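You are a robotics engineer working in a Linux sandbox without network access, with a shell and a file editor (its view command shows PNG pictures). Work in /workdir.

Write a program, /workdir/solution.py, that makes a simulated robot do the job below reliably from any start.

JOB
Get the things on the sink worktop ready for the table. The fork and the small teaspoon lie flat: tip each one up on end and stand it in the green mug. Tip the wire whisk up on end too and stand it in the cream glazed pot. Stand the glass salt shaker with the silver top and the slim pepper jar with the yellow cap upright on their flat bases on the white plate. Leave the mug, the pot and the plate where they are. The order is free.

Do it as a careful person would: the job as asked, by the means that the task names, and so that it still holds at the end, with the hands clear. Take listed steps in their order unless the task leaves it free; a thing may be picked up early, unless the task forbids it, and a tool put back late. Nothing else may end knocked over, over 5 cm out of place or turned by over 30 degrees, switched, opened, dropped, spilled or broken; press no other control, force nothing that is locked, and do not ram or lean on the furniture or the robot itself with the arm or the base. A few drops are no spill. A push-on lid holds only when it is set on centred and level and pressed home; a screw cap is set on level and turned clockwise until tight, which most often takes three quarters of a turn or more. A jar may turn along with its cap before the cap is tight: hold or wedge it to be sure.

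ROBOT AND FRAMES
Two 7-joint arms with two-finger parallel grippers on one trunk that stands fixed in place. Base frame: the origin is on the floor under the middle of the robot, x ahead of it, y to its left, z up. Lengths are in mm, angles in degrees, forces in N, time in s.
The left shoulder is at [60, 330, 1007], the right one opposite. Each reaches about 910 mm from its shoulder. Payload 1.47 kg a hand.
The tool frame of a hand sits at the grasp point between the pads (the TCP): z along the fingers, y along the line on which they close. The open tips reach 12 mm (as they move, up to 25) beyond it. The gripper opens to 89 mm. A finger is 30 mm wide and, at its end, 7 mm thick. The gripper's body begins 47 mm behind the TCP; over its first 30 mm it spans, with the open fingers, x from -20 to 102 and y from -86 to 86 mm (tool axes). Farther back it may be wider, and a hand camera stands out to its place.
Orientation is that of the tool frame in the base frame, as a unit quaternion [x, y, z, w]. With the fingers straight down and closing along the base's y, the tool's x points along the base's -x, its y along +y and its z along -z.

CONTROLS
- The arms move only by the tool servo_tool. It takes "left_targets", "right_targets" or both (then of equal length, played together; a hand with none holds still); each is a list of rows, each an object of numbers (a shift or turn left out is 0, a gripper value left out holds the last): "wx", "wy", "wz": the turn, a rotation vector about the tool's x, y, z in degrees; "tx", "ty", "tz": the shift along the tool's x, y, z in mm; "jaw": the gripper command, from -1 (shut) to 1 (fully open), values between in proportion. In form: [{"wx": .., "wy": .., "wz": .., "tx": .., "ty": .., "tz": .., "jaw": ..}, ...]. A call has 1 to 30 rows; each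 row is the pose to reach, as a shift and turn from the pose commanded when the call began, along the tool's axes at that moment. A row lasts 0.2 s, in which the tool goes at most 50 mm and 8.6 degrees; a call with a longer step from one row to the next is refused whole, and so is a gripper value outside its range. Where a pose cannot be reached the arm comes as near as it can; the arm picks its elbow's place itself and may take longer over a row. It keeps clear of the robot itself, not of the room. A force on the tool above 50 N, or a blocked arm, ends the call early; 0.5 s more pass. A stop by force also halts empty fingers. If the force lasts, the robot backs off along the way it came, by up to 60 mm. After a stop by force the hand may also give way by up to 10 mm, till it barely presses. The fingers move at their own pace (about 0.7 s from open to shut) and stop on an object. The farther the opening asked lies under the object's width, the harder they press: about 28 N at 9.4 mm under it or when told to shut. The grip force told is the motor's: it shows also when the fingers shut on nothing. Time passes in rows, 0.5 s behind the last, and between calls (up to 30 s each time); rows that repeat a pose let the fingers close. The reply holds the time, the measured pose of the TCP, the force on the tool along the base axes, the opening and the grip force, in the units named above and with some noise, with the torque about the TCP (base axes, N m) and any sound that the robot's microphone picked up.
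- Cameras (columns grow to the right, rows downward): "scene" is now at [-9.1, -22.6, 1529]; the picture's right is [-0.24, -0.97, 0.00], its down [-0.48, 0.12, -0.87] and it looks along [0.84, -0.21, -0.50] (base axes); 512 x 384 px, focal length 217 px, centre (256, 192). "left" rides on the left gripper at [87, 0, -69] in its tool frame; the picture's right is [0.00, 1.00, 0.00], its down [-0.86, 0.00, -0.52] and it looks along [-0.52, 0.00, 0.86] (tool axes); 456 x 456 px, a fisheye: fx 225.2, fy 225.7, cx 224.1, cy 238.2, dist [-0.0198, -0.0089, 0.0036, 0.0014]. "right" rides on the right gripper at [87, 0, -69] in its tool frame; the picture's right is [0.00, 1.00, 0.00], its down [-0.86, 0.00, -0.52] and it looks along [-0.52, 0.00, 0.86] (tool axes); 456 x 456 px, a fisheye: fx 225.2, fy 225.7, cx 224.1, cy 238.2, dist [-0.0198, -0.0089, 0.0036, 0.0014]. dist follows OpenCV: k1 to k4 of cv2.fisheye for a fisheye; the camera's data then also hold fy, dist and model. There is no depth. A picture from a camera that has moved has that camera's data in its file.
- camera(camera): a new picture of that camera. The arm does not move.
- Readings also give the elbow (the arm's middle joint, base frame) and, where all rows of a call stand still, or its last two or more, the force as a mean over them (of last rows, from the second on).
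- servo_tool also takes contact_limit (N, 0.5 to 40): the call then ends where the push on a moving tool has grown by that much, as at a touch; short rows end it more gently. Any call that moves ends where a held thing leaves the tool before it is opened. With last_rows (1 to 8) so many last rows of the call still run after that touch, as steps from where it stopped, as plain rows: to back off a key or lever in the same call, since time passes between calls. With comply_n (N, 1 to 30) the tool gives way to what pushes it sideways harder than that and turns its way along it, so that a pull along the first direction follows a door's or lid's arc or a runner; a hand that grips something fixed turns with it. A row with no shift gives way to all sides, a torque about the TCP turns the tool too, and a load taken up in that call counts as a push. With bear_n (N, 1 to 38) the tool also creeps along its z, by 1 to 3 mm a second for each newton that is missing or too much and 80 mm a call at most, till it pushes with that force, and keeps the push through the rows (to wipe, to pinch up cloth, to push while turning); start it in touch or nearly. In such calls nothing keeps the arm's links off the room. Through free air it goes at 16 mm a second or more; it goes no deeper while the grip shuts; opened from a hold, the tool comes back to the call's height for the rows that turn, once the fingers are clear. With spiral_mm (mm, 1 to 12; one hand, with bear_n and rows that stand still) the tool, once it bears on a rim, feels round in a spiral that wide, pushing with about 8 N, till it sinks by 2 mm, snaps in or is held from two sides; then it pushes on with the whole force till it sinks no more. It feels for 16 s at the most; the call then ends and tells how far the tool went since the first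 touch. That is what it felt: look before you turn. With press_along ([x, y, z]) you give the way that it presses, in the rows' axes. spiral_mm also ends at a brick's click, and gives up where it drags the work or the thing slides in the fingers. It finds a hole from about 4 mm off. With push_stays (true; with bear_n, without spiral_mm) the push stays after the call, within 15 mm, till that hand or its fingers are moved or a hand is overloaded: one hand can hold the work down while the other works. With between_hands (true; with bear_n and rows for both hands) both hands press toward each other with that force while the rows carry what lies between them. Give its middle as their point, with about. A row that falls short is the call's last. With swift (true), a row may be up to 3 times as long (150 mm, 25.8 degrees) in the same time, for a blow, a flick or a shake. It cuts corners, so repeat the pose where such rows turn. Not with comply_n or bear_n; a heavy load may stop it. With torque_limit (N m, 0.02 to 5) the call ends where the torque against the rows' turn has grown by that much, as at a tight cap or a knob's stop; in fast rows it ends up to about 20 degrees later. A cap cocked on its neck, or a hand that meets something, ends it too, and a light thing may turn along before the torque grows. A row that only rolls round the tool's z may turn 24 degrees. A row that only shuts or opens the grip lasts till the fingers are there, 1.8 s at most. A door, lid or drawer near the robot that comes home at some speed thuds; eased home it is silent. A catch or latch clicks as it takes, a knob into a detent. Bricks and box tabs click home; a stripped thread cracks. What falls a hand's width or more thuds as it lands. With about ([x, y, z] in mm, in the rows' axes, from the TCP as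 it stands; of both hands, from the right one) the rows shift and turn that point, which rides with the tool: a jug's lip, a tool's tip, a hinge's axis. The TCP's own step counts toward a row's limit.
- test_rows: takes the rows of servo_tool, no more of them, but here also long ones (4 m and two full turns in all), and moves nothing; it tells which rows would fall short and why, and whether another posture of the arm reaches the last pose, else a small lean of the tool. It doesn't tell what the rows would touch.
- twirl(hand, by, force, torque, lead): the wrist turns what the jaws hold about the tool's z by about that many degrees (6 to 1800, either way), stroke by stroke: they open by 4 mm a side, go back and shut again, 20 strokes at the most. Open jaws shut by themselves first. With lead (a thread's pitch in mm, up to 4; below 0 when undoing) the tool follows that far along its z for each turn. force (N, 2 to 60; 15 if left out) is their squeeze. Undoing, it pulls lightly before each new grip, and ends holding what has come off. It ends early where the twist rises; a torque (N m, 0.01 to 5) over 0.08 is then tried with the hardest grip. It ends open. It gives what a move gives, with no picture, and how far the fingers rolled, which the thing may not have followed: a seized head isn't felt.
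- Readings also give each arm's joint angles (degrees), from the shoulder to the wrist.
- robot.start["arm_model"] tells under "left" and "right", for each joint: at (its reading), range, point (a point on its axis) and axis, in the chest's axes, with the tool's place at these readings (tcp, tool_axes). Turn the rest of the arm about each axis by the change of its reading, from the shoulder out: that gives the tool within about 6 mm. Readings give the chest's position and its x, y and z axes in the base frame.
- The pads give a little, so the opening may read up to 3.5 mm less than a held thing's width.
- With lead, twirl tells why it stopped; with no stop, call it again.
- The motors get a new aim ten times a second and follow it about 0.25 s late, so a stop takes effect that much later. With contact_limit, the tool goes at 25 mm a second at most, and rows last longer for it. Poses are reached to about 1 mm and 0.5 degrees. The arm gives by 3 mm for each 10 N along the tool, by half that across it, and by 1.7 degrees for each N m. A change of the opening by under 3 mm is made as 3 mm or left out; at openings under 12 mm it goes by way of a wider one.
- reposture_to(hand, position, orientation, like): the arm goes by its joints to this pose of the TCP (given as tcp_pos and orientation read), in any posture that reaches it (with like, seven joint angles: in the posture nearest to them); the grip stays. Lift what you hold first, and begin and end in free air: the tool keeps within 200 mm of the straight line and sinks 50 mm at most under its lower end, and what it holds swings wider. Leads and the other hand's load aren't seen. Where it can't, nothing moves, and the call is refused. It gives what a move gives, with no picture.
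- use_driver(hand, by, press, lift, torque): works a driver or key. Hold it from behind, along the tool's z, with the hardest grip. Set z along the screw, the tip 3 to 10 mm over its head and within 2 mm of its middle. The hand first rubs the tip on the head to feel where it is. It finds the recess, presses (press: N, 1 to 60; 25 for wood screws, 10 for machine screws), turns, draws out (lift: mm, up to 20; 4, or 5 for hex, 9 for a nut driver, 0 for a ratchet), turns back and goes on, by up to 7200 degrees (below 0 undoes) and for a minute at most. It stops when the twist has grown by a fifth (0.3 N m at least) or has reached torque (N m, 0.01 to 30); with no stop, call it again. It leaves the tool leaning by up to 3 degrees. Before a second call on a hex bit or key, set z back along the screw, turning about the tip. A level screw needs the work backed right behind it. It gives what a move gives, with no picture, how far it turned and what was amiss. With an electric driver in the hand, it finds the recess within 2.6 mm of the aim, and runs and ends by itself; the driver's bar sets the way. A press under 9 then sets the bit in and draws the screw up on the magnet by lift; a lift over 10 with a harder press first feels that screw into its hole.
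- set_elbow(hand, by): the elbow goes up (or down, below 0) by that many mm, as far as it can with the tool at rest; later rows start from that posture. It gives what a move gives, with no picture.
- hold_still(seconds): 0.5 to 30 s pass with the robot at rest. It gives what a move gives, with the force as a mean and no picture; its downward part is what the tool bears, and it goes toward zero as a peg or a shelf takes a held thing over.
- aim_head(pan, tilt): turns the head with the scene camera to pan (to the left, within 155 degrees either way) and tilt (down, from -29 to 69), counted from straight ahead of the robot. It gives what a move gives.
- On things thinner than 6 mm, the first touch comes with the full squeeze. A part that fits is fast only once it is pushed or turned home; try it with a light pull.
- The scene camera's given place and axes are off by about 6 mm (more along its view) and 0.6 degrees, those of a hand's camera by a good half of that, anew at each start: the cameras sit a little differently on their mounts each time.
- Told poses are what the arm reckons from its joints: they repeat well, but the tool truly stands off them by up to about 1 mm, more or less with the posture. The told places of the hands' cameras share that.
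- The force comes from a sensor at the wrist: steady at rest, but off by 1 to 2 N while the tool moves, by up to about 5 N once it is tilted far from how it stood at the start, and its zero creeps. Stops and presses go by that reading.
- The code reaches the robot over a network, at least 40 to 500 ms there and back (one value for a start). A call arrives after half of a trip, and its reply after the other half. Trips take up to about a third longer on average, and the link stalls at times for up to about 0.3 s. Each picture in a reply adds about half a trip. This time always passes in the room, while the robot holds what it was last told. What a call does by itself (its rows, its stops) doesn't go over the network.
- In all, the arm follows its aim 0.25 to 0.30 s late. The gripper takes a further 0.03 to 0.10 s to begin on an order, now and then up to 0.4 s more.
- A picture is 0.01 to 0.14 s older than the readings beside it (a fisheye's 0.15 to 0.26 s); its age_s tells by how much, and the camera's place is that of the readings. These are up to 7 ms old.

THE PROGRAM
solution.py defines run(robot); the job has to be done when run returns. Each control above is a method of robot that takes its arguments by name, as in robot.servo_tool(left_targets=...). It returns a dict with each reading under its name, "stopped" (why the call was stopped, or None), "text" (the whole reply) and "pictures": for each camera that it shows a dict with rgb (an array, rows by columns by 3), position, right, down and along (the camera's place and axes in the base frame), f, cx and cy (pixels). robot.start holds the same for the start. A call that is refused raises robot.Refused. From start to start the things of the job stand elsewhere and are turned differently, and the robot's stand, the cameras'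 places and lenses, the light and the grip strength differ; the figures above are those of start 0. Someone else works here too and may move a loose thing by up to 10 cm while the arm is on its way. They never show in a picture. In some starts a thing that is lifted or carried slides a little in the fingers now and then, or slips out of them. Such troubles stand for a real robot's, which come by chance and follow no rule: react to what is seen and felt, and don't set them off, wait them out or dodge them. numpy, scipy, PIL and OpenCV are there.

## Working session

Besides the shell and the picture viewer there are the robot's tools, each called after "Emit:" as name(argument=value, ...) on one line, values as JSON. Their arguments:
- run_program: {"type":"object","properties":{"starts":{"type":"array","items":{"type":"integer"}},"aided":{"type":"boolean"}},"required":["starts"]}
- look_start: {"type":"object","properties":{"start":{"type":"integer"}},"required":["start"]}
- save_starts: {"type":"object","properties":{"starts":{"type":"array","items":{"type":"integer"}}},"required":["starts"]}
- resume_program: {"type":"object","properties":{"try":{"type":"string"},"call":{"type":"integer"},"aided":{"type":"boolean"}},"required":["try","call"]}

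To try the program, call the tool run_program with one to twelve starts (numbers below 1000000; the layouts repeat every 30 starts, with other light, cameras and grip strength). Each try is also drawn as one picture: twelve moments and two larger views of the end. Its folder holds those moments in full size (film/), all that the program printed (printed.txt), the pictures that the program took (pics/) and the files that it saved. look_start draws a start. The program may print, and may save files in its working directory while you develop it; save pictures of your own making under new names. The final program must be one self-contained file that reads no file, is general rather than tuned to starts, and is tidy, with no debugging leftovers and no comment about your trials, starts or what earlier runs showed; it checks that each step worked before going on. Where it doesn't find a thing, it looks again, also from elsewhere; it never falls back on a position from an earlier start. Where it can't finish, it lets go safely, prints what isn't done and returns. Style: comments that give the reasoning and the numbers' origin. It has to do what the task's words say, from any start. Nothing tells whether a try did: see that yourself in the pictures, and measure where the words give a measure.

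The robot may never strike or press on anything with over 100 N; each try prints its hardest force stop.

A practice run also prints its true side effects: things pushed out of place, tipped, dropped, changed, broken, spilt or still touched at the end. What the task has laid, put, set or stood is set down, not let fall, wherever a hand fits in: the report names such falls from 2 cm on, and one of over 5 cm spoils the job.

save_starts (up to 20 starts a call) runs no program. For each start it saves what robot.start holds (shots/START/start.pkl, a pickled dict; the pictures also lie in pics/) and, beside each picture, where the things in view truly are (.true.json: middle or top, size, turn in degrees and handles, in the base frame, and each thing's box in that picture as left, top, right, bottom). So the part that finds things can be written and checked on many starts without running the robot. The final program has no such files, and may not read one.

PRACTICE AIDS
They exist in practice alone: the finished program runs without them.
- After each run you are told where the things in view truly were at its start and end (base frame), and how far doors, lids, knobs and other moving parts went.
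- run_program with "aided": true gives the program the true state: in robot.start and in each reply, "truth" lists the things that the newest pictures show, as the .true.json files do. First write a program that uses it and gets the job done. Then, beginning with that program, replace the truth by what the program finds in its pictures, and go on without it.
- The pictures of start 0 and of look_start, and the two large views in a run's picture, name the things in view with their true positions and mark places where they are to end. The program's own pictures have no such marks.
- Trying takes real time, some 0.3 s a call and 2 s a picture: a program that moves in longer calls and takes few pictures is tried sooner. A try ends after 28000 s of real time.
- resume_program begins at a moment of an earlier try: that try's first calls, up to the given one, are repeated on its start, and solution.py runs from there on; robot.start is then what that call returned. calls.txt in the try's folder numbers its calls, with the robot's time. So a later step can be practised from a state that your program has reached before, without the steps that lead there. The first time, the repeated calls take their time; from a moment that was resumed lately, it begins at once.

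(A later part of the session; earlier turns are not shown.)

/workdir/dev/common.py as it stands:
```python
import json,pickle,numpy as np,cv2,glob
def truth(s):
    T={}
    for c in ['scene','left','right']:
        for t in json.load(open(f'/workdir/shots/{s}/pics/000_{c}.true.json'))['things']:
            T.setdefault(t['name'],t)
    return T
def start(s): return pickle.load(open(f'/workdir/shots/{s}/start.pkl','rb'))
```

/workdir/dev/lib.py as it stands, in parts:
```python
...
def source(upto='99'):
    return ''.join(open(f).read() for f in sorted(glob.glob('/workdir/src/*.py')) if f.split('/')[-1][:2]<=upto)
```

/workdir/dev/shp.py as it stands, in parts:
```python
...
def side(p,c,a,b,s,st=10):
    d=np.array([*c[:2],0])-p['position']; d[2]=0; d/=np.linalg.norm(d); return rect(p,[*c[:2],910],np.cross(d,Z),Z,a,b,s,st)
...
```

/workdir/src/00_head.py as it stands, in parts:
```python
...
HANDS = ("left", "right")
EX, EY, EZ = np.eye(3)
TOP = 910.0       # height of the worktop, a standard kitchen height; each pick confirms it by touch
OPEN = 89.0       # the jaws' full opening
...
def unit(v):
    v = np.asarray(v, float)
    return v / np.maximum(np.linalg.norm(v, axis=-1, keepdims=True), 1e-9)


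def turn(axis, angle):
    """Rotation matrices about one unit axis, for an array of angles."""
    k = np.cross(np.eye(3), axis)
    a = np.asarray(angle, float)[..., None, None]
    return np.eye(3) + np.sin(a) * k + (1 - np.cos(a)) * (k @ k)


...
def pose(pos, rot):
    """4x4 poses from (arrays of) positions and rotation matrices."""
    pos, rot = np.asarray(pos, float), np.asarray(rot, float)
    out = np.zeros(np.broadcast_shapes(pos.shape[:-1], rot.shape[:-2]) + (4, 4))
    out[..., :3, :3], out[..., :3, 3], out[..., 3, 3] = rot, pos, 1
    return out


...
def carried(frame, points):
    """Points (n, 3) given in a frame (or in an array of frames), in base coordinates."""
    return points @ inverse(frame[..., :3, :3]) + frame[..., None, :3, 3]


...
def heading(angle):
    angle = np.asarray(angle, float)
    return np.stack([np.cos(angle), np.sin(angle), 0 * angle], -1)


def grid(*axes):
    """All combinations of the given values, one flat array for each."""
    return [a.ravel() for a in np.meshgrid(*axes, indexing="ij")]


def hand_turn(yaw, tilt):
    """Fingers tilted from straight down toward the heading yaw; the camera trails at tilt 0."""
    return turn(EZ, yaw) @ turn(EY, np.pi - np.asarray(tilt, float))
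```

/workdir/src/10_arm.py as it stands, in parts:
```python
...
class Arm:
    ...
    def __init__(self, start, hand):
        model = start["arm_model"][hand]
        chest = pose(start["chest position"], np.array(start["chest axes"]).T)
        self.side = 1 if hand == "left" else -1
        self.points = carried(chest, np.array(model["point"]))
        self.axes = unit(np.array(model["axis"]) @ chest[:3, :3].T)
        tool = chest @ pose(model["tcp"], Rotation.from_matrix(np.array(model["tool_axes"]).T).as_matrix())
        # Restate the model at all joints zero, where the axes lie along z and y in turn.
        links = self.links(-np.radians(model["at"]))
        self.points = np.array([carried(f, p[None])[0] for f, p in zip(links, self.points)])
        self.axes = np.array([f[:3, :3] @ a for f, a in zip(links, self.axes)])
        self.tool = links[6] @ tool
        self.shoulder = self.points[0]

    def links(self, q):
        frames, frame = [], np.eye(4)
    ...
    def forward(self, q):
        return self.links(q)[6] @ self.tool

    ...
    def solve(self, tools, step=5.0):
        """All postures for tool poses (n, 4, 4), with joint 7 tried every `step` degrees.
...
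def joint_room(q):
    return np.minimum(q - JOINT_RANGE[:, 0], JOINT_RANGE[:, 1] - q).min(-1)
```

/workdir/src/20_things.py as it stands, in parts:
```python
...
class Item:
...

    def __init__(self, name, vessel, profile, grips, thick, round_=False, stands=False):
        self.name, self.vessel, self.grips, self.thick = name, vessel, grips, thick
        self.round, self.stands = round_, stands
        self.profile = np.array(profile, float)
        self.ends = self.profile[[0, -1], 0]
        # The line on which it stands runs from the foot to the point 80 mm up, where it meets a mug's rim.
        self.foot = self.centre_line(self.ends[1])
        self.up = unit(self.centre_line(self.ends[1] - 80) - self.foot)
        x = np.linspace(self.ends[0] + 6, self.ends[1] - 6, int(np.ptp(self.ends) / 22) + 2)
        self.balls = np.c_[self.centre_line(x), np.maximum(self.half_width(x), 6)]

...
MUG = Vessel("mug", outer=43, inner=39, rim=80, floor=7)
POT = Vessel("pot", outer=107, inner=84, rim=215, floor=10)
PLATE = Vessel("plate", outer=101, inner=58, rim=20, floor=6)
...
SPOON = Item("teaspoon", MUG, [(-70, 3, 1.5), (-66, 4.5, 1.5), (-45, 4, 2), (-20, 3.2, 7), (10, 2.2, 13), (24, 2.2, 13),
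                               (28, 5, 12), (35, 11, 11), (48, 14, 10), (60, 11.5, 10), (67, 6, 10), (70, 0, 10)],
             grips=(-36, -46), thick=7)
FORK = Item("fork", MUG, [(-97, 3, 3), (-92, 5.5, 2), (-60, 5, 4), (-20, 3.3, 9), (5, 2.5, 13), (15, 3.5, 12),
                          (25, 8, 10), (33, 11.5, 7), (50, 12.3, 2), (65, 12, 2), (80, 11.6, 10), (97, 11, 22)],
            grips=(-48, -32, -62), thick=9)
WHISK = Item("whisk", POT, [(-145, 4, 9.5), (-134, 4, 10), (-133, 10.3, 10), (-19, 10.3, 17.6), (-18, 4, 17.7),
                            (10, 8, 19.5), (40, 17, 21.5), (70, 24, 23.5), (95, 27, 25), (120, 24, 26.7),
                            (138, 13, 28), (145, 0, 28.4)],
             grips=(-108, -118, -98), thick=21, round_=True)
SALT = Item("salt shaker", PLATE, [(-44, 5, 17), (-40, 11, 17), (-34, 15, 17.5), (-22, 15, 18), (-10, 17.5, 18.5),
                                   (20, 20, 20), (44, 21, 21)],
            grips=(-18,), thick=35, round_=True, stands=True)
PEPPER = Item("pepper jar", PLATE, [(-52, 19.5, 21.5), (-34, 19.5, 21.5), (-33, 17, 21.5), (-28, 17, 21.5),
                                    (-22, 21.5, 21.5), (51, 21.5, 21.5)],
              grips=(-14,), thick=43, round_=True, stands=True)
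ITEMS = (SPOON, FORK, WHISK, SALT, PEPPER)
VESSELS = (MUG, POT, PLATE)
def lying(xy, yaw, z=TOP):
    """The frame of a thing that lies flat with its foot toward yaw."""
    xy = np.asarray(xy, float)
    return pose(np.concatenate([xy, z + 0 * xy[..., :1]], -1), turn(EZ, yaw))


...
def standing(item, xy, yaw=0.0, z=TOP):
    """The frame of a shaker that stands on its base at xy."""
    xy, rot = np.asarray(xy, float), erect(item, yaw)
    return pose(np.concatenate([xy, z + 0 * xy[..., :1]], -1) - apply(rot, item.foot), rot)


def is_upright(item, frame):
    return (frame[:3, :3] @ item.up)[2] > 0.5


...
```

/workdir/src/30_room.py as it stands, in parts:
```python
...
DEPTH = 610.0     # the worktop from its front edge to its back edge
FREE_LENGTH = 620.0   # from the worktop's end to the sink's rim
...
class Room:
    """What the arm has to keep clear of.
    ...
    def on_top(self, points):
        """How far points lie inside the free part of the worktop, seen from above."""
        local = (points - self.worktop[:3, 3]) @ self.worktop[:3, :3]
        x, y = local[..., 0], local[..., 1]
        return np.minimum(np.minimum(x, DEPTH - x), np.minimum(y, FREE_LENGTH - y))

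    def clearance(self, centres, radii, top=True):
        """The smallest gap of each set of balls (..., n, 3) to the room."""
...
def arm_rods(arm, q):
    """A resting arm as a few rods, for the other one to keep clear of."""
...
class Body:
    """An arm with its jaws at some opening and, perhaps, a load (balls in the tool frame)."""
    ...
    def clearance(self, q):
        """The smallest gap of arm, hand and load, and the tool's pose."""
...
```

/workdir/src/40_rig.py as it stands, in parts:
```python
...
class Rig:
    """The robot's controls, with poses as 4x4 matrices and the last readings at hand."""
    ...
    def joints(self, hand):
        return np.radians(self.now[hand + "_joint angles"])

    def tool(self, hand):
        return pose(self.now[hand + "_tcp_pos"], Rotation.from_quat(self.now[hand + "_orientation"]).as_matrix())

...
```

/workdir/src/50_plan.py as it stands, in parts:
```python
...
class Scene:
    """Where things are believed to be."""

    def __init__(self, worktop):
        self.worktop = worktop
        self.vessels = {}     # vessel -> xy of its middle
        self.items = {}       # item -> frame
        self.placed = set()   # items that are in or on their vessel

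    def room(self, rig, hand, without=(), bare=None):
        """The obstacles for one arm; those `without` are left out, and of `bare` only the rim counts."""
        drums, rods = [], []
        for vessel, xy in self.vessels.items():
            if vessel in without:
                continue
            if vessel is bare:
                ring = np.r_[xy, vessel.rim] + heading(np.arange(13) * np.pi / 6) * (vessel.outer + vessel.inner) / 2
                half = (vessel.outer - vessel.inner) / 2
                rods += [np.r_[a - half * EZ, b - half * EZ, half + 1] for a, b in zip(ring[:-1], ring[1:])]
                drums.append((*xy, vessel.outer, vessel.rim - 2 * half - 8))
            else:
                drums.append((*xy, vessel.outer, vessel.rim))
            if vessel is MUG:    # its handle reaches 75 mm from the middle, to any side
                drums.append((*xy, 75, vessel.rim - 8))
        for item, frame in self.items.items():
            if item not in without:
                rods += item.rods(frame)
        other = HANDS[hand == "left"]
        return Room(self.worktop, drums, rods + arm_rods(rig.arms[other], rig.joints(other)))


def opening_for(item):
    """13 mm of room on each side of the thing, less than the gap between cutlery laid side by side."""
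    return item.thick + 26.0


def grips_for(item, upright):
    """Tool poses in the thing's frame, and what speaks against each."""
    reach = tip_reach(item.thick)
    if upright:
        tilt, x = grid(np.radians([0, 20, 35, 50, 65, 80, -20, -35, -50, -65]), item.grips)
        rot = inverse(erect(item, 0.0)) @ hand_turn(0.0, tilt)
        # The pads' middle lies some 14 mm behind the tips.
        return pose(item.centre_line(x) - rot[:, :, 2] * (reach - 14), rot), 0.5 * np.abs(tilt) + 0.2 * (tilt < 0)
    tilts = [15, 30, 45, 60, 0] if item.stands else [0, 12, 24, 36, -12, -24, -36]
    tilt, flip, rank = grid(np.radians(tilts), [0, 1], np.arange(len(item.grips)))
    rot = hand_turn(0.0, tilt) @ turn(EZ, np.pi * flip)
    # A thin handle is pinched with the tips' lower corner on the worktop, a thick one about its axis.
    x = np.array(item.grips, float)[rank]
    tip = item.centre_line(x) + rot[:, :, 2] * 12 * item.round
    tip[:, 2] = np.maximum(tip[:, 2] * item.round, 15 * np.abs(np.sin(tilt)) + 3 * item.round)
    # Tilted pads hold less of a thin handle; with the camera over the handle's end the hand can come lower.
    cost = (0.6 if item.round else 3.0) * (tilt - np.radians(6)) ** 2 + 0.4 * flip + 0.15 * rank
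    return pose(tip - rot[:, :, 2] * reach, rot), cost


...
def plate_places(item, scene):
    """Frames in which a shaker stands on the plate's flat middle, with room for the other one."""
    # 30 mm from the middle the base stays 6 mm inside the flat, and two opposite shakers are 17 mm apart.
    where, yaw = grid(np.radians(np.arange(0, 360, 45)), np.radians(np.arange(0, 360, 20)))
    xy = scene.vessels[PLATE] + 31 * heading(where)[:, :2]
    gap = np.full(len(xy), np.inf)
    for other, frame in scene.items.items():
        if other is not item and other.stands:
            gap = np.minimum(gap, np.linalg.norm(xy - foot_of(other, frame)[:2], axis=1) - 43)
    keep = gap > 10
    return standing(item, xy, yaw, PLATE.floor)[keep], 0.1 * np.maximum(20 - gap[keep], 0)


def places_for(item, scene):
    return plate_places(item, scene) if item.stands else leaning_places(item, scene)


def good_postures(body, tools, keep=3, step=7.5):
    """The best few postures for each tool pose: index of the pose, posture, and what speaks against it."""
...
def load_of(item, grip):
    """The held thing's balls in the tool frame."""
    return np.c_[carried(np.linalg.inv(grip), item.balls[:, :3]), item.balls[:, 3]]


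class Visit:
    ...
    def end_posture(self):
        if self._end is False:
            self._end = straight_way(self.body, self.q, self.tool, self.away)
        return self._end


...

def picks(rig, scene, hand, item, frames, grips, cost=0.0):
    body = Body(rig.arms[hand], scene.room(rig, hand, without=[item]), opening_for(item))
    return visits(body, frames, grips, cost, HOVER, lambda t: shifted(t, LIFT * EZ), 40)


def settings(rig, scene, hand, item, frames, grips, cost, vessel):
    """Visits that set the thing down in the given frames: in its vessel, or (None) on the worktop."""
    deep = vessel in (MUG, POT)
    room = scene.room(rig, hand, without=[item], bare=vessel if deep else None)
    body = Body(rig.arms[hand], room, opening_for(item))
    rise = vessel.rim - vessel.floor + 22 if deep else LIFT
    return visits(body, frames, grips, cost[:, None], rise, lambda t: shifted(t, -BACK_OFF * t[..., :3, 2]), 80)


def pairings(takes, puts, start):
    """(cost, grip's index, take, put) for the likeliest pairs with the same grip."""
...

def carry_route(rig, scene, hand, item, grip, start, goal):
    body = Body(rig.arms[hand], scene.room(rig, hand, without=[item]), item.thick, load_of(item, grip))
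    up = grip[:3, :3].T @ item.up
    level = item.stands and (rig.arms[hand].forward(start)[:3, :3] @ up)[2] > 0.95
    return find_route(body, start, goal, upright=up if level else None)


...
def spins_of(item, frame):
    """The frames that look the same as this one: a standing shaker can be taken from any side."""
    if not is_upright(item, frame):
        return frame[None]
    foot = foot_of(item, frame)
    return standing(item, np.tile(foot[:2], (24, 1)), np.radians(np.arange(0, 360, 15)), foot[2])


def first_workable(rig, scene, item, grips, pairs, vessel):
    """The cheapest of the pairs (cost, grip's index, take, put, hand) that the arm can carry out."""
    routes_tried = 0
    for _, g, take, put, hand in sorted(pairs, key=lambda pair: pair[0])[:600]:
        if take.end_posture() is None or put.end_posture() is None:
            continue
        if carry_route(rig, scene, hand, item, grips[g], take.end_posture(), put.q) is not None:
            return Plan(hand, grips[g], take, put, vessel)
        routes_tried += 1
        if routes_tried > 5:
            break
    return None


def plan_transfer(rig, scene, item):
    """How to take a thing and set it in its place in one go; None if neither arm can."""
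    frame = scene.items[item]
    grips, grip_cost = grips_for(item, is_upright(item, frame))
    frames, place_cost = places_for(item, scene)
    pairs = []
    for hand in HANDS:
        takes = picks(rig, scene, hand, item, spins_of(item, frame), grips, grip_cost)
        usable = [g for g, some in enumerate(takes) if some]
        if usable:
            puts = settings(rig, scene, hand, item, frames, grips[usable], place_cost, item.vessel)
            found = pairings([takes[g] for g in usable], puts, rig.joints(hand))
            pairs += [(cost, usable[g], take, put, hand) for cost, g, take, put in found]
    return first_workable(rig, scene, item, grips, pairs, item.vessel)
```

```bash
cd /workdir && python3 - <<'E'
import re
p='src/50_plan.py'; s=open(p).read()
s=s.replace('''    def __init__(self, worktop):
        self.worktop = worktop
        self.vessels = {}     # vessel -> xy of its middle
        self.items = {}       # item -> frame
        self.placed = set()   # items that are in or on their vessel

    def room(self, rig, hand, without=(), bare=None):
        """The obstacles for one arm; those `without` are left out, and of `bare` only the rim counts."""
        drums, rods = [], []
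''','''    def __init__(self, worktop, arms):
        self.worktop, self.arms = worktop, arms
        self.vessels = {}     # vessel -> xy of its middle
        self.items = {}       # item -> frame
        self.placed = set()   # items that are in or on their vessel
        self.parked = {hand: parking_posture(arm, worktop) for hand, arm in arms.items()}

    def room(self, hand, without=(), bare=None, other=None):
        """The obstacles for one arm, with the other one parked or in the posture `other`.

        Things `without` are left out, and of the vessel `bare` only the wall counts.
        """
        drums, rods = [], []
        if len(self.vessels) < len(VESSELS):    # until they are found, the tallest may stand anywhere
            drums.append((*carried(self.worktop, np.array([[305.0, 310.0, 0]]))[0, :2], 440, POT.rim))
''')
s=s.replace('''        other = HANDS[hand == "left"]
        return Room(self.worktop, drums, rods + arm_rods(rig.arms[other], rig.joints(other)))
''','''        idle = other_hand(hand)
        return Room(self.worktop, drums, rods + arm_rods(self.arms[idle], self.parked[idle] if other is None else other))

    def body(self, hand, width, load=None, **which):
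        return Body(self.arms[hand], self.room(hand, **which), width, load)


def other_hand(hand):
    return HANDS[hand == "left"]


def parking_posture(arm, worktop):
    """The hand high and well back in front of its own shoulder, as far out as the fence allows."""
    x, y, z, tilt = grid([180, 240], [220, 270, 330], [1330, 1400], np.radians([0, 15, 30]))
    tools = pose(np.c_[x, arm.side * y, z], hand_turn(0.0, tilt))
    body = Body(arm, Room(worktop), OPEN)
    index, q, cost = good_postures(body, tools, keep=2)
    cost = cost + 0.1 * np.maximum(45 - body.clearance(q)[0], 0) + 0.004 * (x - y)[index]
    return q[np.argmin(cost)]
''')
s=s.replace('''def grips_for(''','''def release_for(item):
    """On the plate the other shaker is near, so the jaws open by only 7 mm a side."""
    return item.thick + 14.0 if item.stands else opening_for(item)


def grips_for(''',1)
s=s.replace('''def picks(rig, scene, hand, item, frames, grips, cost=0.0):
    body = Body(rig.arms[hand], scene.room(rig, hand, without=[item]), opening_for(item))
''','''def picks(scene, hand, item, frames, grips, cost=0.0):
    body = scene.body(hand, opening_for(item), without=[item])
''')
s=s.replace('''def settings(rig, scene, hand,''','''def settings(scene, hand,''')
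s=s.replace('''    room = scene.room(rig, hand, without=[item], bare=vessel if deep else None)
    body = Body(rig.arms[hand], room, opening_for(item))
''','''    body = scene.body(hand, release_for(item), without=[item], bare=vessel if deep else None)
''')
s=s.replace('''def carry_route(rig, scene, hand, item, grip, start, goal):
    body = Body(rig.arms[hand], scene.room(rig, hand, without=[item]), item.thick, load_of(item, grip))
    up = grip[:3, :3].T @ item.up
    level = item.stands and (rig.arms[hand].forward(start)[:3, :3] @ up)[2] > 0.95
''','''def carry_route(scene, hand, item, grip, start, goal):
    """Shakers that were upright stay so, lest they spill."""
    body = scene.body(hand, item.thick, load_of(item, grip), without=[item])
    up = grip[:3, :3].T @ item.up
    level = item.stands and (body.arm.forward(start)[:3, :3] @ up)[2] > 0.95
''')
s=s.replace('def first_workable(rig, scene,','def first_workable(scene,').replace('carry_route(rig, scene,','carry_route(scene,').replace('first_workable(rig, scene','first_workable(scene')
s=s.replace('def plan_transfer(rig, scene, item)','def plan_transfer(scene, item)').replace('picks(rig, scene','picks(scene').replace('settings(rig, scene','settings(scene').replace('puts, rig.joints(hand))','puts, scene.parked[hand])')
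s=s.replace('''    keep = gap > 10
    return standing(item, xy, yaw, PLATE.floor)[keep], 0.1 * np.maximum(20 - gap[keep], 0)
''','''    cost = 0.1 * np.maximum(20 - gap, 0)
    if not any(other.stands for other in scene.placed - {item}):
        # The first one goes to the far side, out of the way of the hand that brings the second.
        cost += 1 - heading(where)[:, :2] @ unit(scene.vessels[PLATE])
    return standing(item, xy, yaw, PLATE.floor)[gap > 10], cost[gap > 10]
''')
s+='''def plan_relay(scene, item):
    """How to lay a thing on a free spot of the worktop from which it can be put in its place."""
    frame = scene.items[item]
    upright = is_upright(item, frame)
    x, y, yaw = grid(np.arange(90, DEPTH - 60, 55), np.arange(90, FREE_LENGTH - 60, 55), np.radians(np.arange(0, 360, 30)))
    xy = carried(scene.worktop, np.c_[x, y, 0 * x])[:, :2]
    spots = standing(item, xy, yaw) if upright else lying(xy, yaw)
    room, balls = scene.room("left", without=[item]), carried(spots, item.balls[:, :3])
    free = (room.on_top(balls).min(1) > 40) & (room.clearance(balls, item.balls[:, 3], top=False) > 25)
    moved = np.linalg.norm(spots[:, :3] - frame[:3], axis=(1, 2))
    spots = spots[free & (moved > 30)]
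    grips, grip_cost = grips_for(item, upright)
    places, place_cost = places_for(item, scene)
    onward = []
    for hand in HANDS:
        puts = settings(scene, hand, item, places, grips, place_cost, item.vessel)
        usable = [g for g, some in enumerate(puts) if any(v.end_posture() is not None for v in some[:10])]
        usable = sorted(usable, key=lambda g: grip_cost[g] + puts[g][0].cost)[:5]
        if usable:
            cost = np.array([grip_cost[g] + puts[g][0].cost for g in usable])
            onward += [v for some in picks(scene, hand, item, spots, grips[usable], cost, 120) for v in some]
    if not onward:
        return None
    spots, first = np.unique(np.array([v.frame for v in sorted(onward, key=lambda v: v.cost)]), axis=0, return_index=True)
    spot_cost = np.sort([v.cost for v in onward])[first]
    grips, grip_cost = grips_for(item, upright, anywhere=True)
    return plan_between(scene, item, grips, grip_cost, spots, spot_cost, None)


'''
s=s.replace('''def plan_transfer(scene, item):
    """How to take a thing and set it in its place in one go; None if neither arm can."""
    frame = scene.items[item]
    grips, grip_cost = grips_for(item, is_upright(item, frame))
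    frames, place_cost = places_for(item, scene)
    pairs = []
    for hand in HANDS:
        takes = picks(scene, hand, item, spins_of(item, frame), grips, grip_cost)
        usable = [g for g, some in enumerate(takes) if some]
        if usable:
            puts = settings(scene, hand, item, frames, grips[usable], place_cost, item.vessel)
            found = pairings([takes[g] for g in usable], puts, scene.parked[hand])
            pairs += [(cost, usable[g], take, put, hand) for cost, g, take, put in found]
    return first_workable(scene, item, grips, pairs, item.vessel)
''','''def plan_between(scene, item, grips, grip_cost, frames, frame_cost, vessel):
    """How to take a thing where it is and set it down in one of the frames; None if neither arm can."""
    pairs = []
    for hand in HANDS:
        takes = picks(scene, hand, item, spins_of(item, scene.items[item]), grips, grip_cost)
        usable = [g for g, some in enumerate(takes) if some]
        if usable:
            puts = settings(scene, hand, item, frames, grips[usable], frame_cost, vessel)
            found = pairings([takes[g] for g in usable], puts, scene.parked[hand])
            pairs += [(cost, usable[g], take, put, hand) for cost, g, take, put in found]
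    return first_workable(scene, item, grips, pairs, vessel)


def plan_transfer(scene, item):
    """How to put a thing in its place in one go."""
    grips = grips_for(item, is_upright(item, scene.items[item]))
    return plan_between(scene, item, *grips, *places_for(item, scene), item.vessel)
''')
s=s.replace('def picks(scene, hand, item, frames, grips, cost=0.0):','def picks(scene, hand, item, frames, grips, cost, most=40):').replace('LIFT * EZ), 40)','LIFT * EZ), most)')
s=s.replace('''def grips_for(item, upright):
    """Tool poses in the thing's frame, and what speaks against each."""
''','''def grips_for(item, upright, anywhere=False):
    """Tool poses in the thing's frame, and what speaks against each.

    With `anywhere`, grips near its middle count too, which serve only to move it on the worktop.
    """
''')
s=s.replace('''    tilt, flip, rank = grid(np.radians(tilts), [0, 1], np.arange(len(item.grips)))
''','''    places = item.middle + item.grips if anywhere else item.grips
    tilt, flip, rank = grid(np.radians(tilts), [0, 1], np.arange(len(places)))
''').replace('x = np.array(item.grips, float)[rank]','x = np.array(places, float)[rank]')
open(p,'w').write(s)
p='src/20_things.py'; s=open(p).read()
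s=s.replace('def __init__(self, name, vessel, profile, grips, thick, round_=False, stands=False):\n        self.name, self.vessel, self.grips, self.thick = name, vessel, grips, thick\n','def __init__(self, name, vessel, profile, grips, thick, middle=(), round_=False, stands=False):\n        self.name, self.vessel, self.grips, self.middle, self.thick = name, vessel, grips, middle, thick\n')
s=s.replace('grips=(-36, -46), thick=7)','grips=(-36, -46), middle=(-12,), thick=7)').replace('grips=(-48, -32, -62), thick=9)','grips=(-48, -32, -62), middle=(-10,), thick=9)').replace('grips=(-108, -118, -98), thick=21,','grips=(-108, -118, -98), middle=(-45,), thick=21,')
open(p,'w').write(s)
E
cat > dev/truthscene.py <<'E'
NAMES={'teaspoon':SPOON,'fork':FORK,'whisk':WHISK,'salt shaker':SALT,'spice jar':PEPPER,'enamel mug':MUG,'glazed plant pot':POT,'side plate':PLATE}
CORNER={0:([455,-492],0),3:([450,-285],0),6:([458,-288],0)}
def true_place(t):
    k=NAMES[t['name']]; c=np.array(t.get('centre',t.get('top')))[:2]; a=np.radians(t['yaw'])
    if k is MUG: return c-15.5*heading(a)[:2]
    if k in VESSELS: return c
    if k.stands and t['tilt']<30: return standing(k,c,0.,t['foot_top_z'][0])
    return lying(c,a)
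def true_worktop(front):
    return pose([*front,TOP],np.eye(3)) if front else pose([335,180,TOP],turn(EZ,-np.pi/2))
def true_scene(truth,front,arms):
    sc=Scene(true_worktop(front),arms)
    for t in truth:
        if t['name'] in NAMES:
            k=NAMES[t['name']]; (sc.vessels if k in VESSELS else sc.items)[k]=true_place(t)
    return sc
E
cat > dev/t_plan.py <<'E'
from common import *; import lib,time,sys; exec(lib.source('50')); exec(open('truthscene.py').read())
np.set_printoptions(precision=0,suppress=True,linewidth=170)
class R0:
    def __init__(s,d): s.start=d
for s in map(int,sys.argv[1:]):
    d=start(s); rig=Rig(R0(d)); sc=true_scene(truth(s).values(),CORNER.get(s,[None])[0],rig.arms)
    if s<2: print({h:(np.degrees(q),rig.arms[h].forward(q)[:3,3]) for h,q in sc.parked.items()})
    for it in ITEMS:
      for n in range(3):
        t=time.time(); p=plan_transfer(sc,it) or plan_relay(sc,it)
        if p is None: print(s,it.name,'NONE',round(time.time()-t,1)); del sc.items[it]; break
        up=p.put.frame[:3,:3]@it.up; z=p.put.tool[:3,2]; g=p.grip
        print(s,it.name[:5],p.hand[0],'x%d tilt%d flip%d'%(g[0,3],np.degrees(np.arcsin(g[0,2])),g[1,1]<0),'cost %.1f %.1f'%(p.take.cost,p.put.cost),'yaw %d pitch %d lean to %d'%(np.degrees(np.arctan2(z[1],z[0])),np.degrees(np.arcsin(-z[2])),np.degrees(np.arctan2(up[1],up[0]))),'%.1fs'%(time.time()-t),'' if p.vessel else 'RELAY %s'%p.put.frame[:2,3])
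        sc.items[it]=p.put.frame
        if p.vessel: sc.placed.add(it); break
E
cd dev && (OMP_NUM_THREADS=1 python3 t_plan.py $(seq 0 14) > /tmp/a.txt 2>&1 & OMP_NUM_THREADS=1 python3 t_plan.py $(seq 15 29) > /tmp/b.txt 2>&1; wait); cat /tmp/a.txt /tmp/b.txt
```

```text
{'left': (array([  24.,  -32.,    6.,   78.,    5.,  134., -148.]), array([ 180.,  220., 1330.])), 'right': (array([  29.,  -32.,    5.,   78.,    3.,  134., -145.]), array([ 180., -220., 1330.]))}
0 teasp r x-51 tilt12 flip0 cost 0.6 0.1 yaw 29 pitch 31 lean to 29 2.4s 
0 fork r x-53 tilt12 flip0 cost 0.1 0.2 yaw 75 pitch -15 lean to -105 3.9s 
0 whisk r x-123 tilt24 flip0 cost 0.2 0.1 yaw 40 pitch 9 lean to 165 1.6s 
0 salt  r x-25 tilt42 flip1 cost 0.5 0.1 yaw 20 pitch 39 lean to -156 1.1s 
0 peppe r x-21 tilt54 flip1 cost 0.3 0.1 yaw -19 pitch 54 lean to -20 1.1s 
{'left': (array([  24.,  -32.,    6.,   78.,    5.,  134., -148.]), array([ 180.,  220., 1330.])), 'right': (array([-69., -30.,  12.,  58.,  30., 139., 147.]), array([ 240., -330., 1400.]))}
1 teasp l x-56 tilt24 flip0 cost 0.6 0.0 yaw -15 pitch 3 lean to 165 1.6s 
1 fork l x-62 tilt0 flip0 cost 0.3 0.6 yaw -14 pitch 2 lean to 45 1.3s 
1 whisk r x-120 tilt12 flip0 cost 0.2 0.1 yaw 44 pitch -1 lean to 165 1.6s 
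1 salt  r x-28 tilt87 flip1 cost 0.0 0.1 yaw 120 pitch 89 lean to -59 1.4s 
1 peppe r x-23 tilt90 flip1 cost 0.0 0.1 yaw 180 pitch 90 lean to 180 1.2s 
2 teasp r x-46 tilt0 flip0 cost 0.3 0.0 yaw 45 pitch 19 lean to 44 2.1s 
2 fork l x-53 tilt12 flip0 cost 0.1 0.6 yaw -43 pitch 4 lean to -135 2.5s 
2 whisk r x-115 tilt-11 flip0 cost 0.2 0.4 yaw -45 pitch -35 lean to 134 1.6s 
2 salt  r x-28 tilt87 flip1 cost 0.0 0.1 yaw 37 pitch 89 lean to -143 1.5s 
2 peppe r x-23 tilt90 flip1 cost 0.0 0.1 yaw 160 pitch 90 lean to 160 1.2s 
3 teasp l x-41 tilt12 flip0 cost 0.1 0.2 yaw -105 pitch 31 lean to -105 2.8s 
3 fork r x-53 tilt12 flip0 cost 0.2 0.1 yaw 104 pitch 24 lean to 104 4.2s 
3 whisk l x-123 tilt24 flip0 cost 0.2 0.0 yaw 22 pitch 18 lean to 119 1.9s 
3 salt  r x-24 tilt37 flip1 cost 0.7 0.0 yaw 40 pitch 40 lean to 35 1.1s 
3 peppe r x-21 tilt54 flip1 cost 0.3 0.1 yaw 0 pitch 54 lean to 0 1.0s 
4 teasp l x-46 tilt0 flip0 cost 0.2 0.1 yaw 0 pitch 19 lean to 0 1.9s 
4 fork l x-58 tilt24 flip0 cost 0.4 0.1 yaw -45 pitch -3 lean to 134 2.4s 
4 whisk r x-118 tilt0 flip0 cost 0.2 0.0 yaw -2 pitch -13 lean to -120 1.4s 
4 salt  r x-28 tilt87 flip1 cost 0.0 0.1 yaw 59 pitch 89 lean to -120 1.5s 
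4 peppe r x-23 tilt70 flip1 cost 0.2 0.1 yaw -80 pitch 70 lean to -80 1.2s 
5 teasp r x-41 tilt12 flip0 cost 0.1 0.6 yaw 41 pitch 10 lean to 134 1.8s 
5 fork l x-62 tilt0 flip0 cost 0.4 0.3 yaw -29 pitch 9 lean to -59 1.6s 
5 whisk r x-108 tilt0 flip0 cost 0.0 0.5 yaw 17 pitch -13 lean to 135 1.6s 
5 salt  r x-28 tilt87 flip1 cost 0.1 0.1 yaw 100 pitch 89 lean to -79 1.5s 
5 peppe r x-23 tilt90 flip1 cost 0.0 0.1 yaw 160 pitch 90 lean to 160 1.2s 
6 teasp r x-41 tilt12 flip0 cost 0.1 0.2 yaw 104 pitch 31 lean to 104 3.3s 
6 fork l x-58 tilt24 flip0 cost 0.3 0.2 yaw 59 pitch -3 lean to -120 4.0s 
6 whisk l x-118 tilt0 flip0 cost 0.2 0.1 yaw 17 pitch -13 lean to 135 1.7s 
6 salt  r x-24 tilt37 flip1 cost 0.7 0.0 yaw 40 pitch 40 lean to 35 1.2s 
6 peppe r x-20 tilt39 flip1 cost 0.5 0.2 yaw 0 pitch 39 lean to 0 1.1s 
7 teasp r x-41 tilt12 flip0 cost 0.1 0.6 yaw 54 pitch 20 lean to 119 2.1s 
7 fork l x-53 tilt12 flip0 cost 0.1 0.5 yaw -45 pitch 24 lean to -45 2.8s 
7 whisk r x-118 tilt0 flip0 cost 0.4 0.0 yaw 17 pitch -13 lean to 135 1.5s 
7 salt  r x-28 tilt87 flip1 cost 0.0 0.1 yaw 37 pitch 89 lean to -143 1.6s 
7 peppe r x-23 tilt70 flip1 cost 0.2 0.1 yaw -19 pitch 70 lean to -20 1.2s 
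8 teasp l x-41 tilt12 flip0 cost 0.0 0.2 yaw -14 pitch 31 lean to -15 1.5s 
8 fork l x-48 tilt0 flip0 cost 0.5 1.1 yaw -14 pitch 12 lean to -15 2.4s 
8 whisk r x-120 tilt12 flip0 cost 0.2 0.1 yaw 27 pitch 7 lean to 119 1.8s 
8 salt  r x-28 tilt87 flip1 cost 0.0 0.0 yaw 100 pitch 89 lean to -79 1.5s 
8 peppe r x-23 tilt90 flip1 cost 0.0 0.1 yaw 160 pitch 90 lean to 160 1.3s 
9 teasp l x-40 tilt-11 flip0 cost 0.6 0.4 yaw -14 pitch 7 lean to -15 1.2s 
9 fork l x-48 tilt0 flip0 cost 0.4 1.1 yaw -14 pitch 12 lean to -15 1.9s 
9 whisk r x-105 tilt-11 flip0 cost 0.3 1.0 yaw -29 pitch -35 lean to 150 1.7s 
9 salt  r x-28 tilt87 flip1 cost 0.0 0.0 yaw 59 pitch 89 lean to -120 1.6s 
9 peppe r x-23 tilt90 flip1 cost 0.0 0.1 yaw 180 pitch 90 lean to 180 1.3s 
10 teasp l x-36 tilt0 flip0 cost 0.1 0.3 yaw -14 pitch 19 lean to -15 1.6s 
10 fork l x-53 tilt12 flip0 cost 0.0 0.2 yaw 29 pitch -15 lean to -150 1.9s 
10 whisk r x-118 tilt0 flip0 cost 0.2 0.0 yaw -2 pitch -13 lean to -120 1.4s 
10 salt  r x-28 tilt87 flip1 cost 0.0 0.1 yaw 37 pitch 89 lean to -143 1.4s 
10 peppe r x-23 tilt70 flip1 cost 0.2 0.2 yaw -19 pitch 70 lean to -20 1.1s 
11 teasp l x-41 tilt12 flip0 cost 0.0 0.6 yaw -5 pitch 20 lean to 59 1.5s 
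11 fork l x-53 tilt12 flip0 cost 0.3 0.5 yaw 0 pitch -12 lean to -150 1.7s 
11 whisk r x-115 tilt-11 flip0 cost 0.2 0.3 yaw -29 pitch -35 lean to 150 1.6s 
11 salt  r x-28 tilt87 flip1 cost 0.1 0.1 yaw 100 pitch 89 lean to -79 1.7s 
11 peppe r x-23 tilt70 flip1 cost 0.2 0.1 yaw -19 pitch 70 lean to -20 1.2s 
12 teasp l x-36 tilt0 flip0 cost 0.2 0.7 yaw -28 pitch 9 lean to -90 1.2s 
12 fork l x-37 tilt12 flip0 cost 1.0 0.4 yaw -44 pitch -12 lean to 104 1.8s 
12 whisk r x-118 tilt0 flip0 cost 0.2 0.0 yaw 17 pitch -13 lean to 135 1.5s 
12 salt  r x-28 tilt87 flip1 cost 0.1 0.1 yaw 59 pitch 89 lean to -120 1.5s 
12 peppe r x-23 tilt90 flip1 cost 0.0 0.1 yaw 180 pitch 90 lean to 180 1.3s 
13 teasp l x-36 tilt0 flip0 cost 0.1 0.3 yaw -14 pitch 19 lean to -15 1.5s 
13 fork l x-48 tilt0 flip0 cost 0.4 1.0 yaw 17 pitch -6 lean to 105 1.9s 
13 whisk r x-42 tilt-11 flip0 cost 0.1 0.2 yaw -29 pitch 78 lean to -29 2.7s RELAY [ 590. -295.]
13 whisk r x-118 tilt0 flip0 cost 0.2 0.0 yaw 12 pitch -20 lean to -135 1.4s 
13 salt  r x-28 tilt72 flip1 cost 0.2 0.0 yaw 59 pitch 70 lean to -120 1.5s 
13 peppe r x-23 tilt90 flip1 cost 0.0 0.1 yaw 160 pitch 90 lean to 160 1.2s 
14 teasp l x-51 tilt12 flip0 cost 0.2 0.0 yaw -29 pitch 31 lean to -30 1.7s 
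14 fork l x-53 tilt12 flip0 cost 0.6 0.2 yaw -75 pitch -15 lean to 104 2.4s 
14 whisk r x-108 tilt0 flip0 cost 0.0 0.5 yaw 17 pitch -13 lean to 135 1.4s 
14 salt  r x-28 tilt87 flip1 cost 0.1 0.1 yaw 37 pitch 89 lean to -143 1.3s 
14 peppe r x-23 tilt90 flip1 cost 0.0 0.2 yaw 99 pitch 90 lean to 99 1.1s 
15 teasp l x-46 tilt0 flip0 cost 0.2 0.3 yaw -28 pitch 16 lean to -59 1.6s 
15 fork l x-53 tilt12 flip0 cost 0.5 0.2 yaw -59 pitch -15 lean to 120 2.4s 
15 whisk r x-118 tilt0 flip0 cost 0.2 0.0 yaw 17 pitch -13 lean to 135 1.6s 
15 salt  r x-28 tilt87 flip1 cost 0.0 0.2 yaw 37 pitch 89 lean to -143 1.7s 
15 peppe r x-23 tilt90 flip1 cost 0.0 0.2 yaw 180 pitch 90 lean to 180 1.2s 
16 teasp l x-51 tilt12 flip0 cost 0.9 0.0 yaw -14 pitch 31 lean to -15 1.8s 
16 fork l x-53 tilt12 flip0 cost 0.0 0.2 yaw -59 pitch -15 lean to 120 2.4s 
16 whisk r x-105 tilt-11 flip0 cost 0.6 1.1 yaw -45 pitch -35 lean to 134 1.7s 
16 salt  r x-28 tilt87 flip1 cost 0.0 0.1 yaw 79 pitch 89 lean to -100 1.6s 
16 peppe r x-23 tilt70 flip1 cost 0.2 0.1 yaw -160 pitch 70 lean to -160 1.2s 
17 teasp l x-36 tilt0 flip0 cost 0.2 0.2 yaw -14 pitch 19 lean to -15 1.4s 
17 fork l x-53 tilt12 flip0 cost 0.2 0.2 yaw -45 pitch -15 lean to 134 2.2s 
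17 whisk r x-115 tilt-11 flip0 cost 0.5 0.9 yaw -21 pitch -24 lean to -134 2.0s 
17 salt  r x-28 tilt72 flip1 cost 0.2 0.1 yaw 20 pitch 70 lean to -156 1.6s 
17 peppe l x-21 tilt54 flip1 cost 0.4 0.2 yaw -39 pitch 54 lean to -39 1.2s 
18 teasp l x-51 tilt12 flip0 cost 0.6 0.2 yaw -59 pitch -8 lean to 120 1.5s 
18 fork l x-53 tilt12 flip0 cost 0.1 0.5 yaw -42 pitch 14 lean to -105 1.7s 
18 whisk r x-120 tilt12 flip0 cost 0.2 0.0 yaw 2 pitch 7 lean to -90 1.7s 
18 salt  r x-28 tilt87 flip1 cost 0.0 0.1 yaw 100 pitch 89 lean to -79 1.6s 
18 peppe r x-23 tilt90 flip1 cost 0.0 0.1 yaw 160 pitch 90 lean to 160 1.3s 
19 teasp l x-41 tilt12 flip0 cost 0.6 0.4 yaw -45 pitch -8 lean to 134 1.6s 
19 fork l x-53 tilt12 flip0 cost 0.1 0.3 yaw -27 pitch 21 lean to -59 1.6s 
19 whisk r x-115 tilt-11 flip0 cost 0.3 0.3 yaw -29 pitch -35 lean to 150 1.6s 
19 salt  r x-28 tilt87 flip1 cost 0.1 0.0 yaw 79 pitch 89 lean to -100 1.5s 
19 peppe r x-23 tilt90 flip1 cost 0.0 0.1 yaw 180 pitch 90 lean to 180 1.2s 
20 teasp l x-40 tilt-11 flip0 cost 0.5 0.6 yaw -14 pitch 7 lean to -15 1.1s 
20 fork l x-37 tilt12 flip0 cost 0.6 0.5 yaw -60 pitch -12 lean to 150 2.1s 
20 whisk r x-105 tilt-11 flip0 cost 0.5 1.1 yaw -15 pitch -35 lean to 165 1.5s 
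20 salt  r x-28 tilt87 flip1 cost 0.1 0.1 yaw 37 pitch 89 lean to -143 1.6s 
20 peppe r x-23 tilt90 flip1 cost 0.0 0.1 yaw -160 pitch 90 lean to -160 1.3s 
21 teasp l x-41 tilt12 flip0 cost 0.1 0.2 yaw -14 pitch 31 lean to -15 1.8s 
21 fork l x-48 tilt0 flip0 cost 0.1 1.1 yaw -14 pitch 12 lean to -15 1.9s 
21 whisk r x-115 tilt-11 flip0 cost 0.2 0.3 yaw -29 pitch -35 lean to 150 1.6s 
21 salt  r x-28 tilt87 flip1 cost 0.0 0.0 yaw 59 pitch 89 lean to -120 1.7s 
21 peppe r x-23 tilt90 flip1 cost 0.2 0.2 yaw -160 pitch 90 lean to -160 1.2s 
22 teasp l x-51 tilt12 flip0 cost 0.2 0.2 yaw -59 pitch -8 lean to 120 1.5s 
22 fork r x-67 tilt12 flip0 cost 0.5 0.5 yaw 0 pitch -15 lean to 180 1.5s 
22 whisk r x-118 tilt0 flip0 cost 0.3 0.0 yaw 17 pitch -13 lean to 135 1.6s 
22 salt  r x-28 tilt87 flip1 cost 0.1 0.2 yaw 59 pitch 89 lean to -120 1.6s 
22 peppe r x-23 tilt90 flip1 cost 0.0 0.2 yaw 180 pitch 90 lean to 180 1.2s 
23 teasp r x-56 tilt24 flip0 cost 0.6 0.1 yaw 15 pitch 3 lean to -165 2.0s 
23 fork l x-42 tilt-11 flip0 cost 0.4 1.3 yaw -40 pitch -8 lean to 14 1.3s 
23 whisk r x-118 tilt0 flip0 cost 0.2 0.0 yaw 2 pitch -13 lean to 120 1.5s 
23 salt  r x-28 tilt87 flip1 cost 0.0 0.1 yaw 59 pitch 89 lean to -120 1.5s 
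23 peppe r x-23 tilt90 flip1 cost 0.0 0.1 yaw 119 pitch 90 lean to 119 1.2s 
24 teasp l x-41 tilt12 flip0 cost 0.0 0.2 yaw -45 pitch 31 lean to -45 1.9s 
24 fork l x-53 tilt12 flip0 cost 0.0 0.2 yaw -75 pitch -15 lean to 104 2.3s 
24 whisk r x-108 tilt0 flip0 cost 0.0 0.2 yaw -14 pitch 13 lean to -44 1.6s 
24 salt  r x-28 tilt87 flip1 cost 0.0 0.1 yaw 37 pitch 89 lean to -143 1.6s 
24 peppe r x-23 tilt70 flip1 cost 0.2 0.1 yaw -19 pitch 70 lean to -20 1.1s 
25 teasp l x-56 tilt24 flip0 cost 0.5 0.0 yaw -15 pitch 3 lean to 165 1.5s 
25 fork l x-53 tilt12 flip0 cost 0.4 0.9 yaw -16 pitch 4 lean to 75 1.5s 
25 whisk r x-108 tilt0 flip0 cost 0.1 0.5 yaw 17 pitch -13 lean to 135 1.7s 
25 salt  r x-28 tilt87 flip1 cost 0.1 0.1 yaw 59 pitch 89 lean to -120 1.6s 
25 peppe r x-23 tilt90 flip1 cost 0.0 0.1 yaw 180 pitch 90 lean to 180 1.3s 
26 teasp l x-1 tilt-24 flip0 cost 0.8 0.4 yaw -29 pitch 65 lean to -29 2.5s RELAY [ 590. -185.]
26 teasp r x-51 tilt12 flip0 cost 0.2 0.2 yaw -15 pitch -8 lean to 165 1.3s 
26 fork l x-53 tilt12 flip0 cost 0.0 0.4 yaw -17 pitch 14 lean to 45 1.8s 
26 whisk r x-118 tilt0 flip0 cost 0.2 0.0 yaw 17 pitch -13 lean to 135 1.5s 
26 salt  r x-28 tilt72 flip1 cost 0.2 0.1 yaw -120 pitch 70 lean to 60 1.4s 
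26 peppe r x-23 tilt70 flip1 cost 0.2 0.1 yaw -39 pitch 70 lean to -39 1.2s 
27 teasp l x-46 tilt0 flip0 cost 0.2 0.3 yaw -1 pitch 16 lean to 29 1.7s 
27 fork l x-62 tilt0 flip0 cost 0.4 0.8 yaw -63 pitch -16 lean to -179 1.8s 
27 whisk l x-45 tilt0 flip0 cost 0.0 0.2 yaw 150 pitch 90 lean to -29 3.2s RELAY [535.  35.]
27 whisk r x-118 tilt0 flip0 cost 0.2 0.0 yaw 12 pitch -13 lean to -104 1.5s 
27 salt  r x-28 tilt87 flip1 cost 0.1 0.1 yaw 59 pitch 89 lean to -120 1.5s 
27 peppe r x-23 tilt90 flip1 cost 0.0 0.1 yaw -160 pitch 90 lean to -160 1.3s 
28 teasp l x-51 tilt12 flip0 cost 0.2 0.2 yaw -59 pitch -8 lean to 120 1.5s 
28 fork l x-53 tilt12 flip0 cost 0.0 0.6 yaw -43 pitch 4 lean to -135 1.8s 
28 whisk r x-118 tilt0 flip0 cost 0.2 0.2 yaw 16 pitch -3 lean to 104 1.7s 
28 salt  r x-28 tilt87 flip1 cost 0.0 0.1 yaw 59 pitch 89 lean to -120 1.4s 
28 peppe r x-23 tilt90 flip1 cost 0.0 0.1 yaw 119 pitch 90 lean to 119 1.3s 
29 teasp l x-41 tilt12 flip0 cost 0.0 0.2 yaw -14 pitch 31 lean to -15 2.3s 
29 fork r x-53 tilt12 flip0 cost 0.2 0.3 yaw -15 pitch -15 lean to 165 3.7s 
29 whisk r x-120 tilt12 flip0 cost 0.2 0.0 yaw 10 pitch 17 lean to 74 1.7s 
29 salt  r x-28 tilt72 flip1 cost 0.2 0.0 yaw -120 pitch 70 lean to 60 1.5s 
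29 peppe r x-23 tilt70 flip1 cost 0.2 0.1 yaw -39 pitch 70 lean to -39 1.2s 
```

```bash
cd /workdir && python3 - <<'E'
p='src/50_plan.py'; s=open(p).read()
a=s.index('def parking_posture'); b=s.index('def opening_for')
s=s[:a]+'''def parking_posture(arm, worktop):
    """The hand high in front of its own shoulder, as far out as the fence allows."""
    x, y, z, yaw, tilt = grid([200, 280, 360], [210, 270, 330], [1350, 1450], np.radians([0, 30]), np.radians([0, 25]))
    tools = pose(np.c_[x, arm.side * y, z], hand_turn(-arm.side * yaw, tilt))
    body = Body(arm, Room(worktop), OPEN)
    index, q = arm.solve(tools)
    cost = (0.06 * np.maximum(40 - body.clearance(q)[0], 0) + (0.001 * x - 0.006 * y - 0.002 * z)[index]
            + 0.3 * np.linalg.norm(q - arm.home, axis=1) + 3 * np.maximum(np.radians(14) - joint_room(q), 0))
    return q[np.argmin(cost)]


'''+s[b:]
open(p,'w').write(s)
p='src/10_arm.py'; s=open(p).read()
s=s.replace("        self.shoulder = self.points[0]\n","        self.shoulder = self.points[0]\n        self.home = np.radians(start[hand + \"_joint angles\"])\n")
open(p,'w').write(s)
E
cd dev && cat > t_park.py <<'E'
from common import *; import lib,time,sys; exec(lib.source('50')); exec(open('truthscene.py').read())
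np.set_printoptions(precision=0,suppress=True,linewidth=170)
class R0:
    def __init__(s,d): s.start=d
for s in (0,1,2,3,4,5):
    d=start(s); rig=Rig(R0(d)); sc=true_scene(truth(s).values(),CORNER.get(s,[None])[0],rig.arms)
    for h,q in sc.parked.items(): print(s,h,np.degrees(q),rig.arms[h].forward(q)[:3,3],rig.arms[h].forward(q)[:3,2]*100,sc.body(h,OPEN).clearance(q)[0], np.degrees(rig.arms[h].home))
E
python3 t_park.py
```

```text
0 left [  45.  -29.   -7.   70.   -5.  139. -145.] [ 200.  270. 1350.] [   0.   -0. -100.] 41.237737692612214 [  40.   15.   18.   35.   -6.  131. -127.]
0 right [  54.  -30.  -10.   70.   -8.  139. -140.] [ 200. -270. 1350.] [  -0.   -0. -100.] 41.19330596923828 [  54.  -25.  -10.   77.   -5.  127. -138.]
1 left [  45.  -29.   -7.   70.   -5.  139. -145.] [ 200.  270. 1350.] [   0.    0. -100.] 41.2587950863076 [  34.   -7.    7.   62.    1.  124. -138.]
1 right [-35. -32.  10.  70.   8. 141. 130.] [ 200. -330. 1350.] [  -0.    0. -100.] 51.56879009469645 [  51.  -16.   -8.   71.   -3.  125. -138.]
2 left [  45.  -29.   -7.   70.   -5.  139. -145.] [ 200.  270. 1350.] [  -0.   -0. -100.] 41.15603098726393 [  37.   -8.    4.   64.    1.  125. -139.]
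2 right [-43. -32.  12.  70.  10. 141. 125.] [ 200. -330. 1350.] [  -0.   -0. -100.] 54.81880187988281 [  48.  -21.   -6.   75.   -3.  126. -140.]
3 left [  45.  -29.   -7.   70.   -5.  139. -145.] [ 200.  270. 1350.] [  -0.   -0. -100.] 41.23983080246835 [  36.   -9.    5.   64.    1.  125. -139.]
3 right [  45.  -29.   -7.   70.   -5.  139. -145.] [ 200. -270. 1350.] [  -0.   -0. -100.] 41.20548276685902 [  44.  -12.   -3.   68.   -1.  125. -139.]
4 left [  45.  -29.   -7.   70.   -5.  139. -145.] [ 200.  270. 1350.] [   0.   -0. -100.] 41.198427997073225 [  39.    8.   12.   44.   -2.  128. -130.]
4 right [-43. -32.  12.  70.  10. 141. 125.] [ 200. -330. 1350.] [  -0.    0. -100.] 54.765472412109375 [  32.  -25.    1.   78.    0.  127. -146.]
5 left [  45.  -29.   -7.   70.   -5.  139. -145.] [ 200.  270. 1350.] [  -0.    0. -100.] 41.23251159336493 [  41.   -3.    3.   58.    0.  125. -135.]
5 right [-35. -32.  10.  70.   8. 140. 130.] [ 200. -330. 1350.] [  -0.    0. -100.] 51.72210513272239 [  49.  -18.   -7.   73.   -3.  125. -139.]
```

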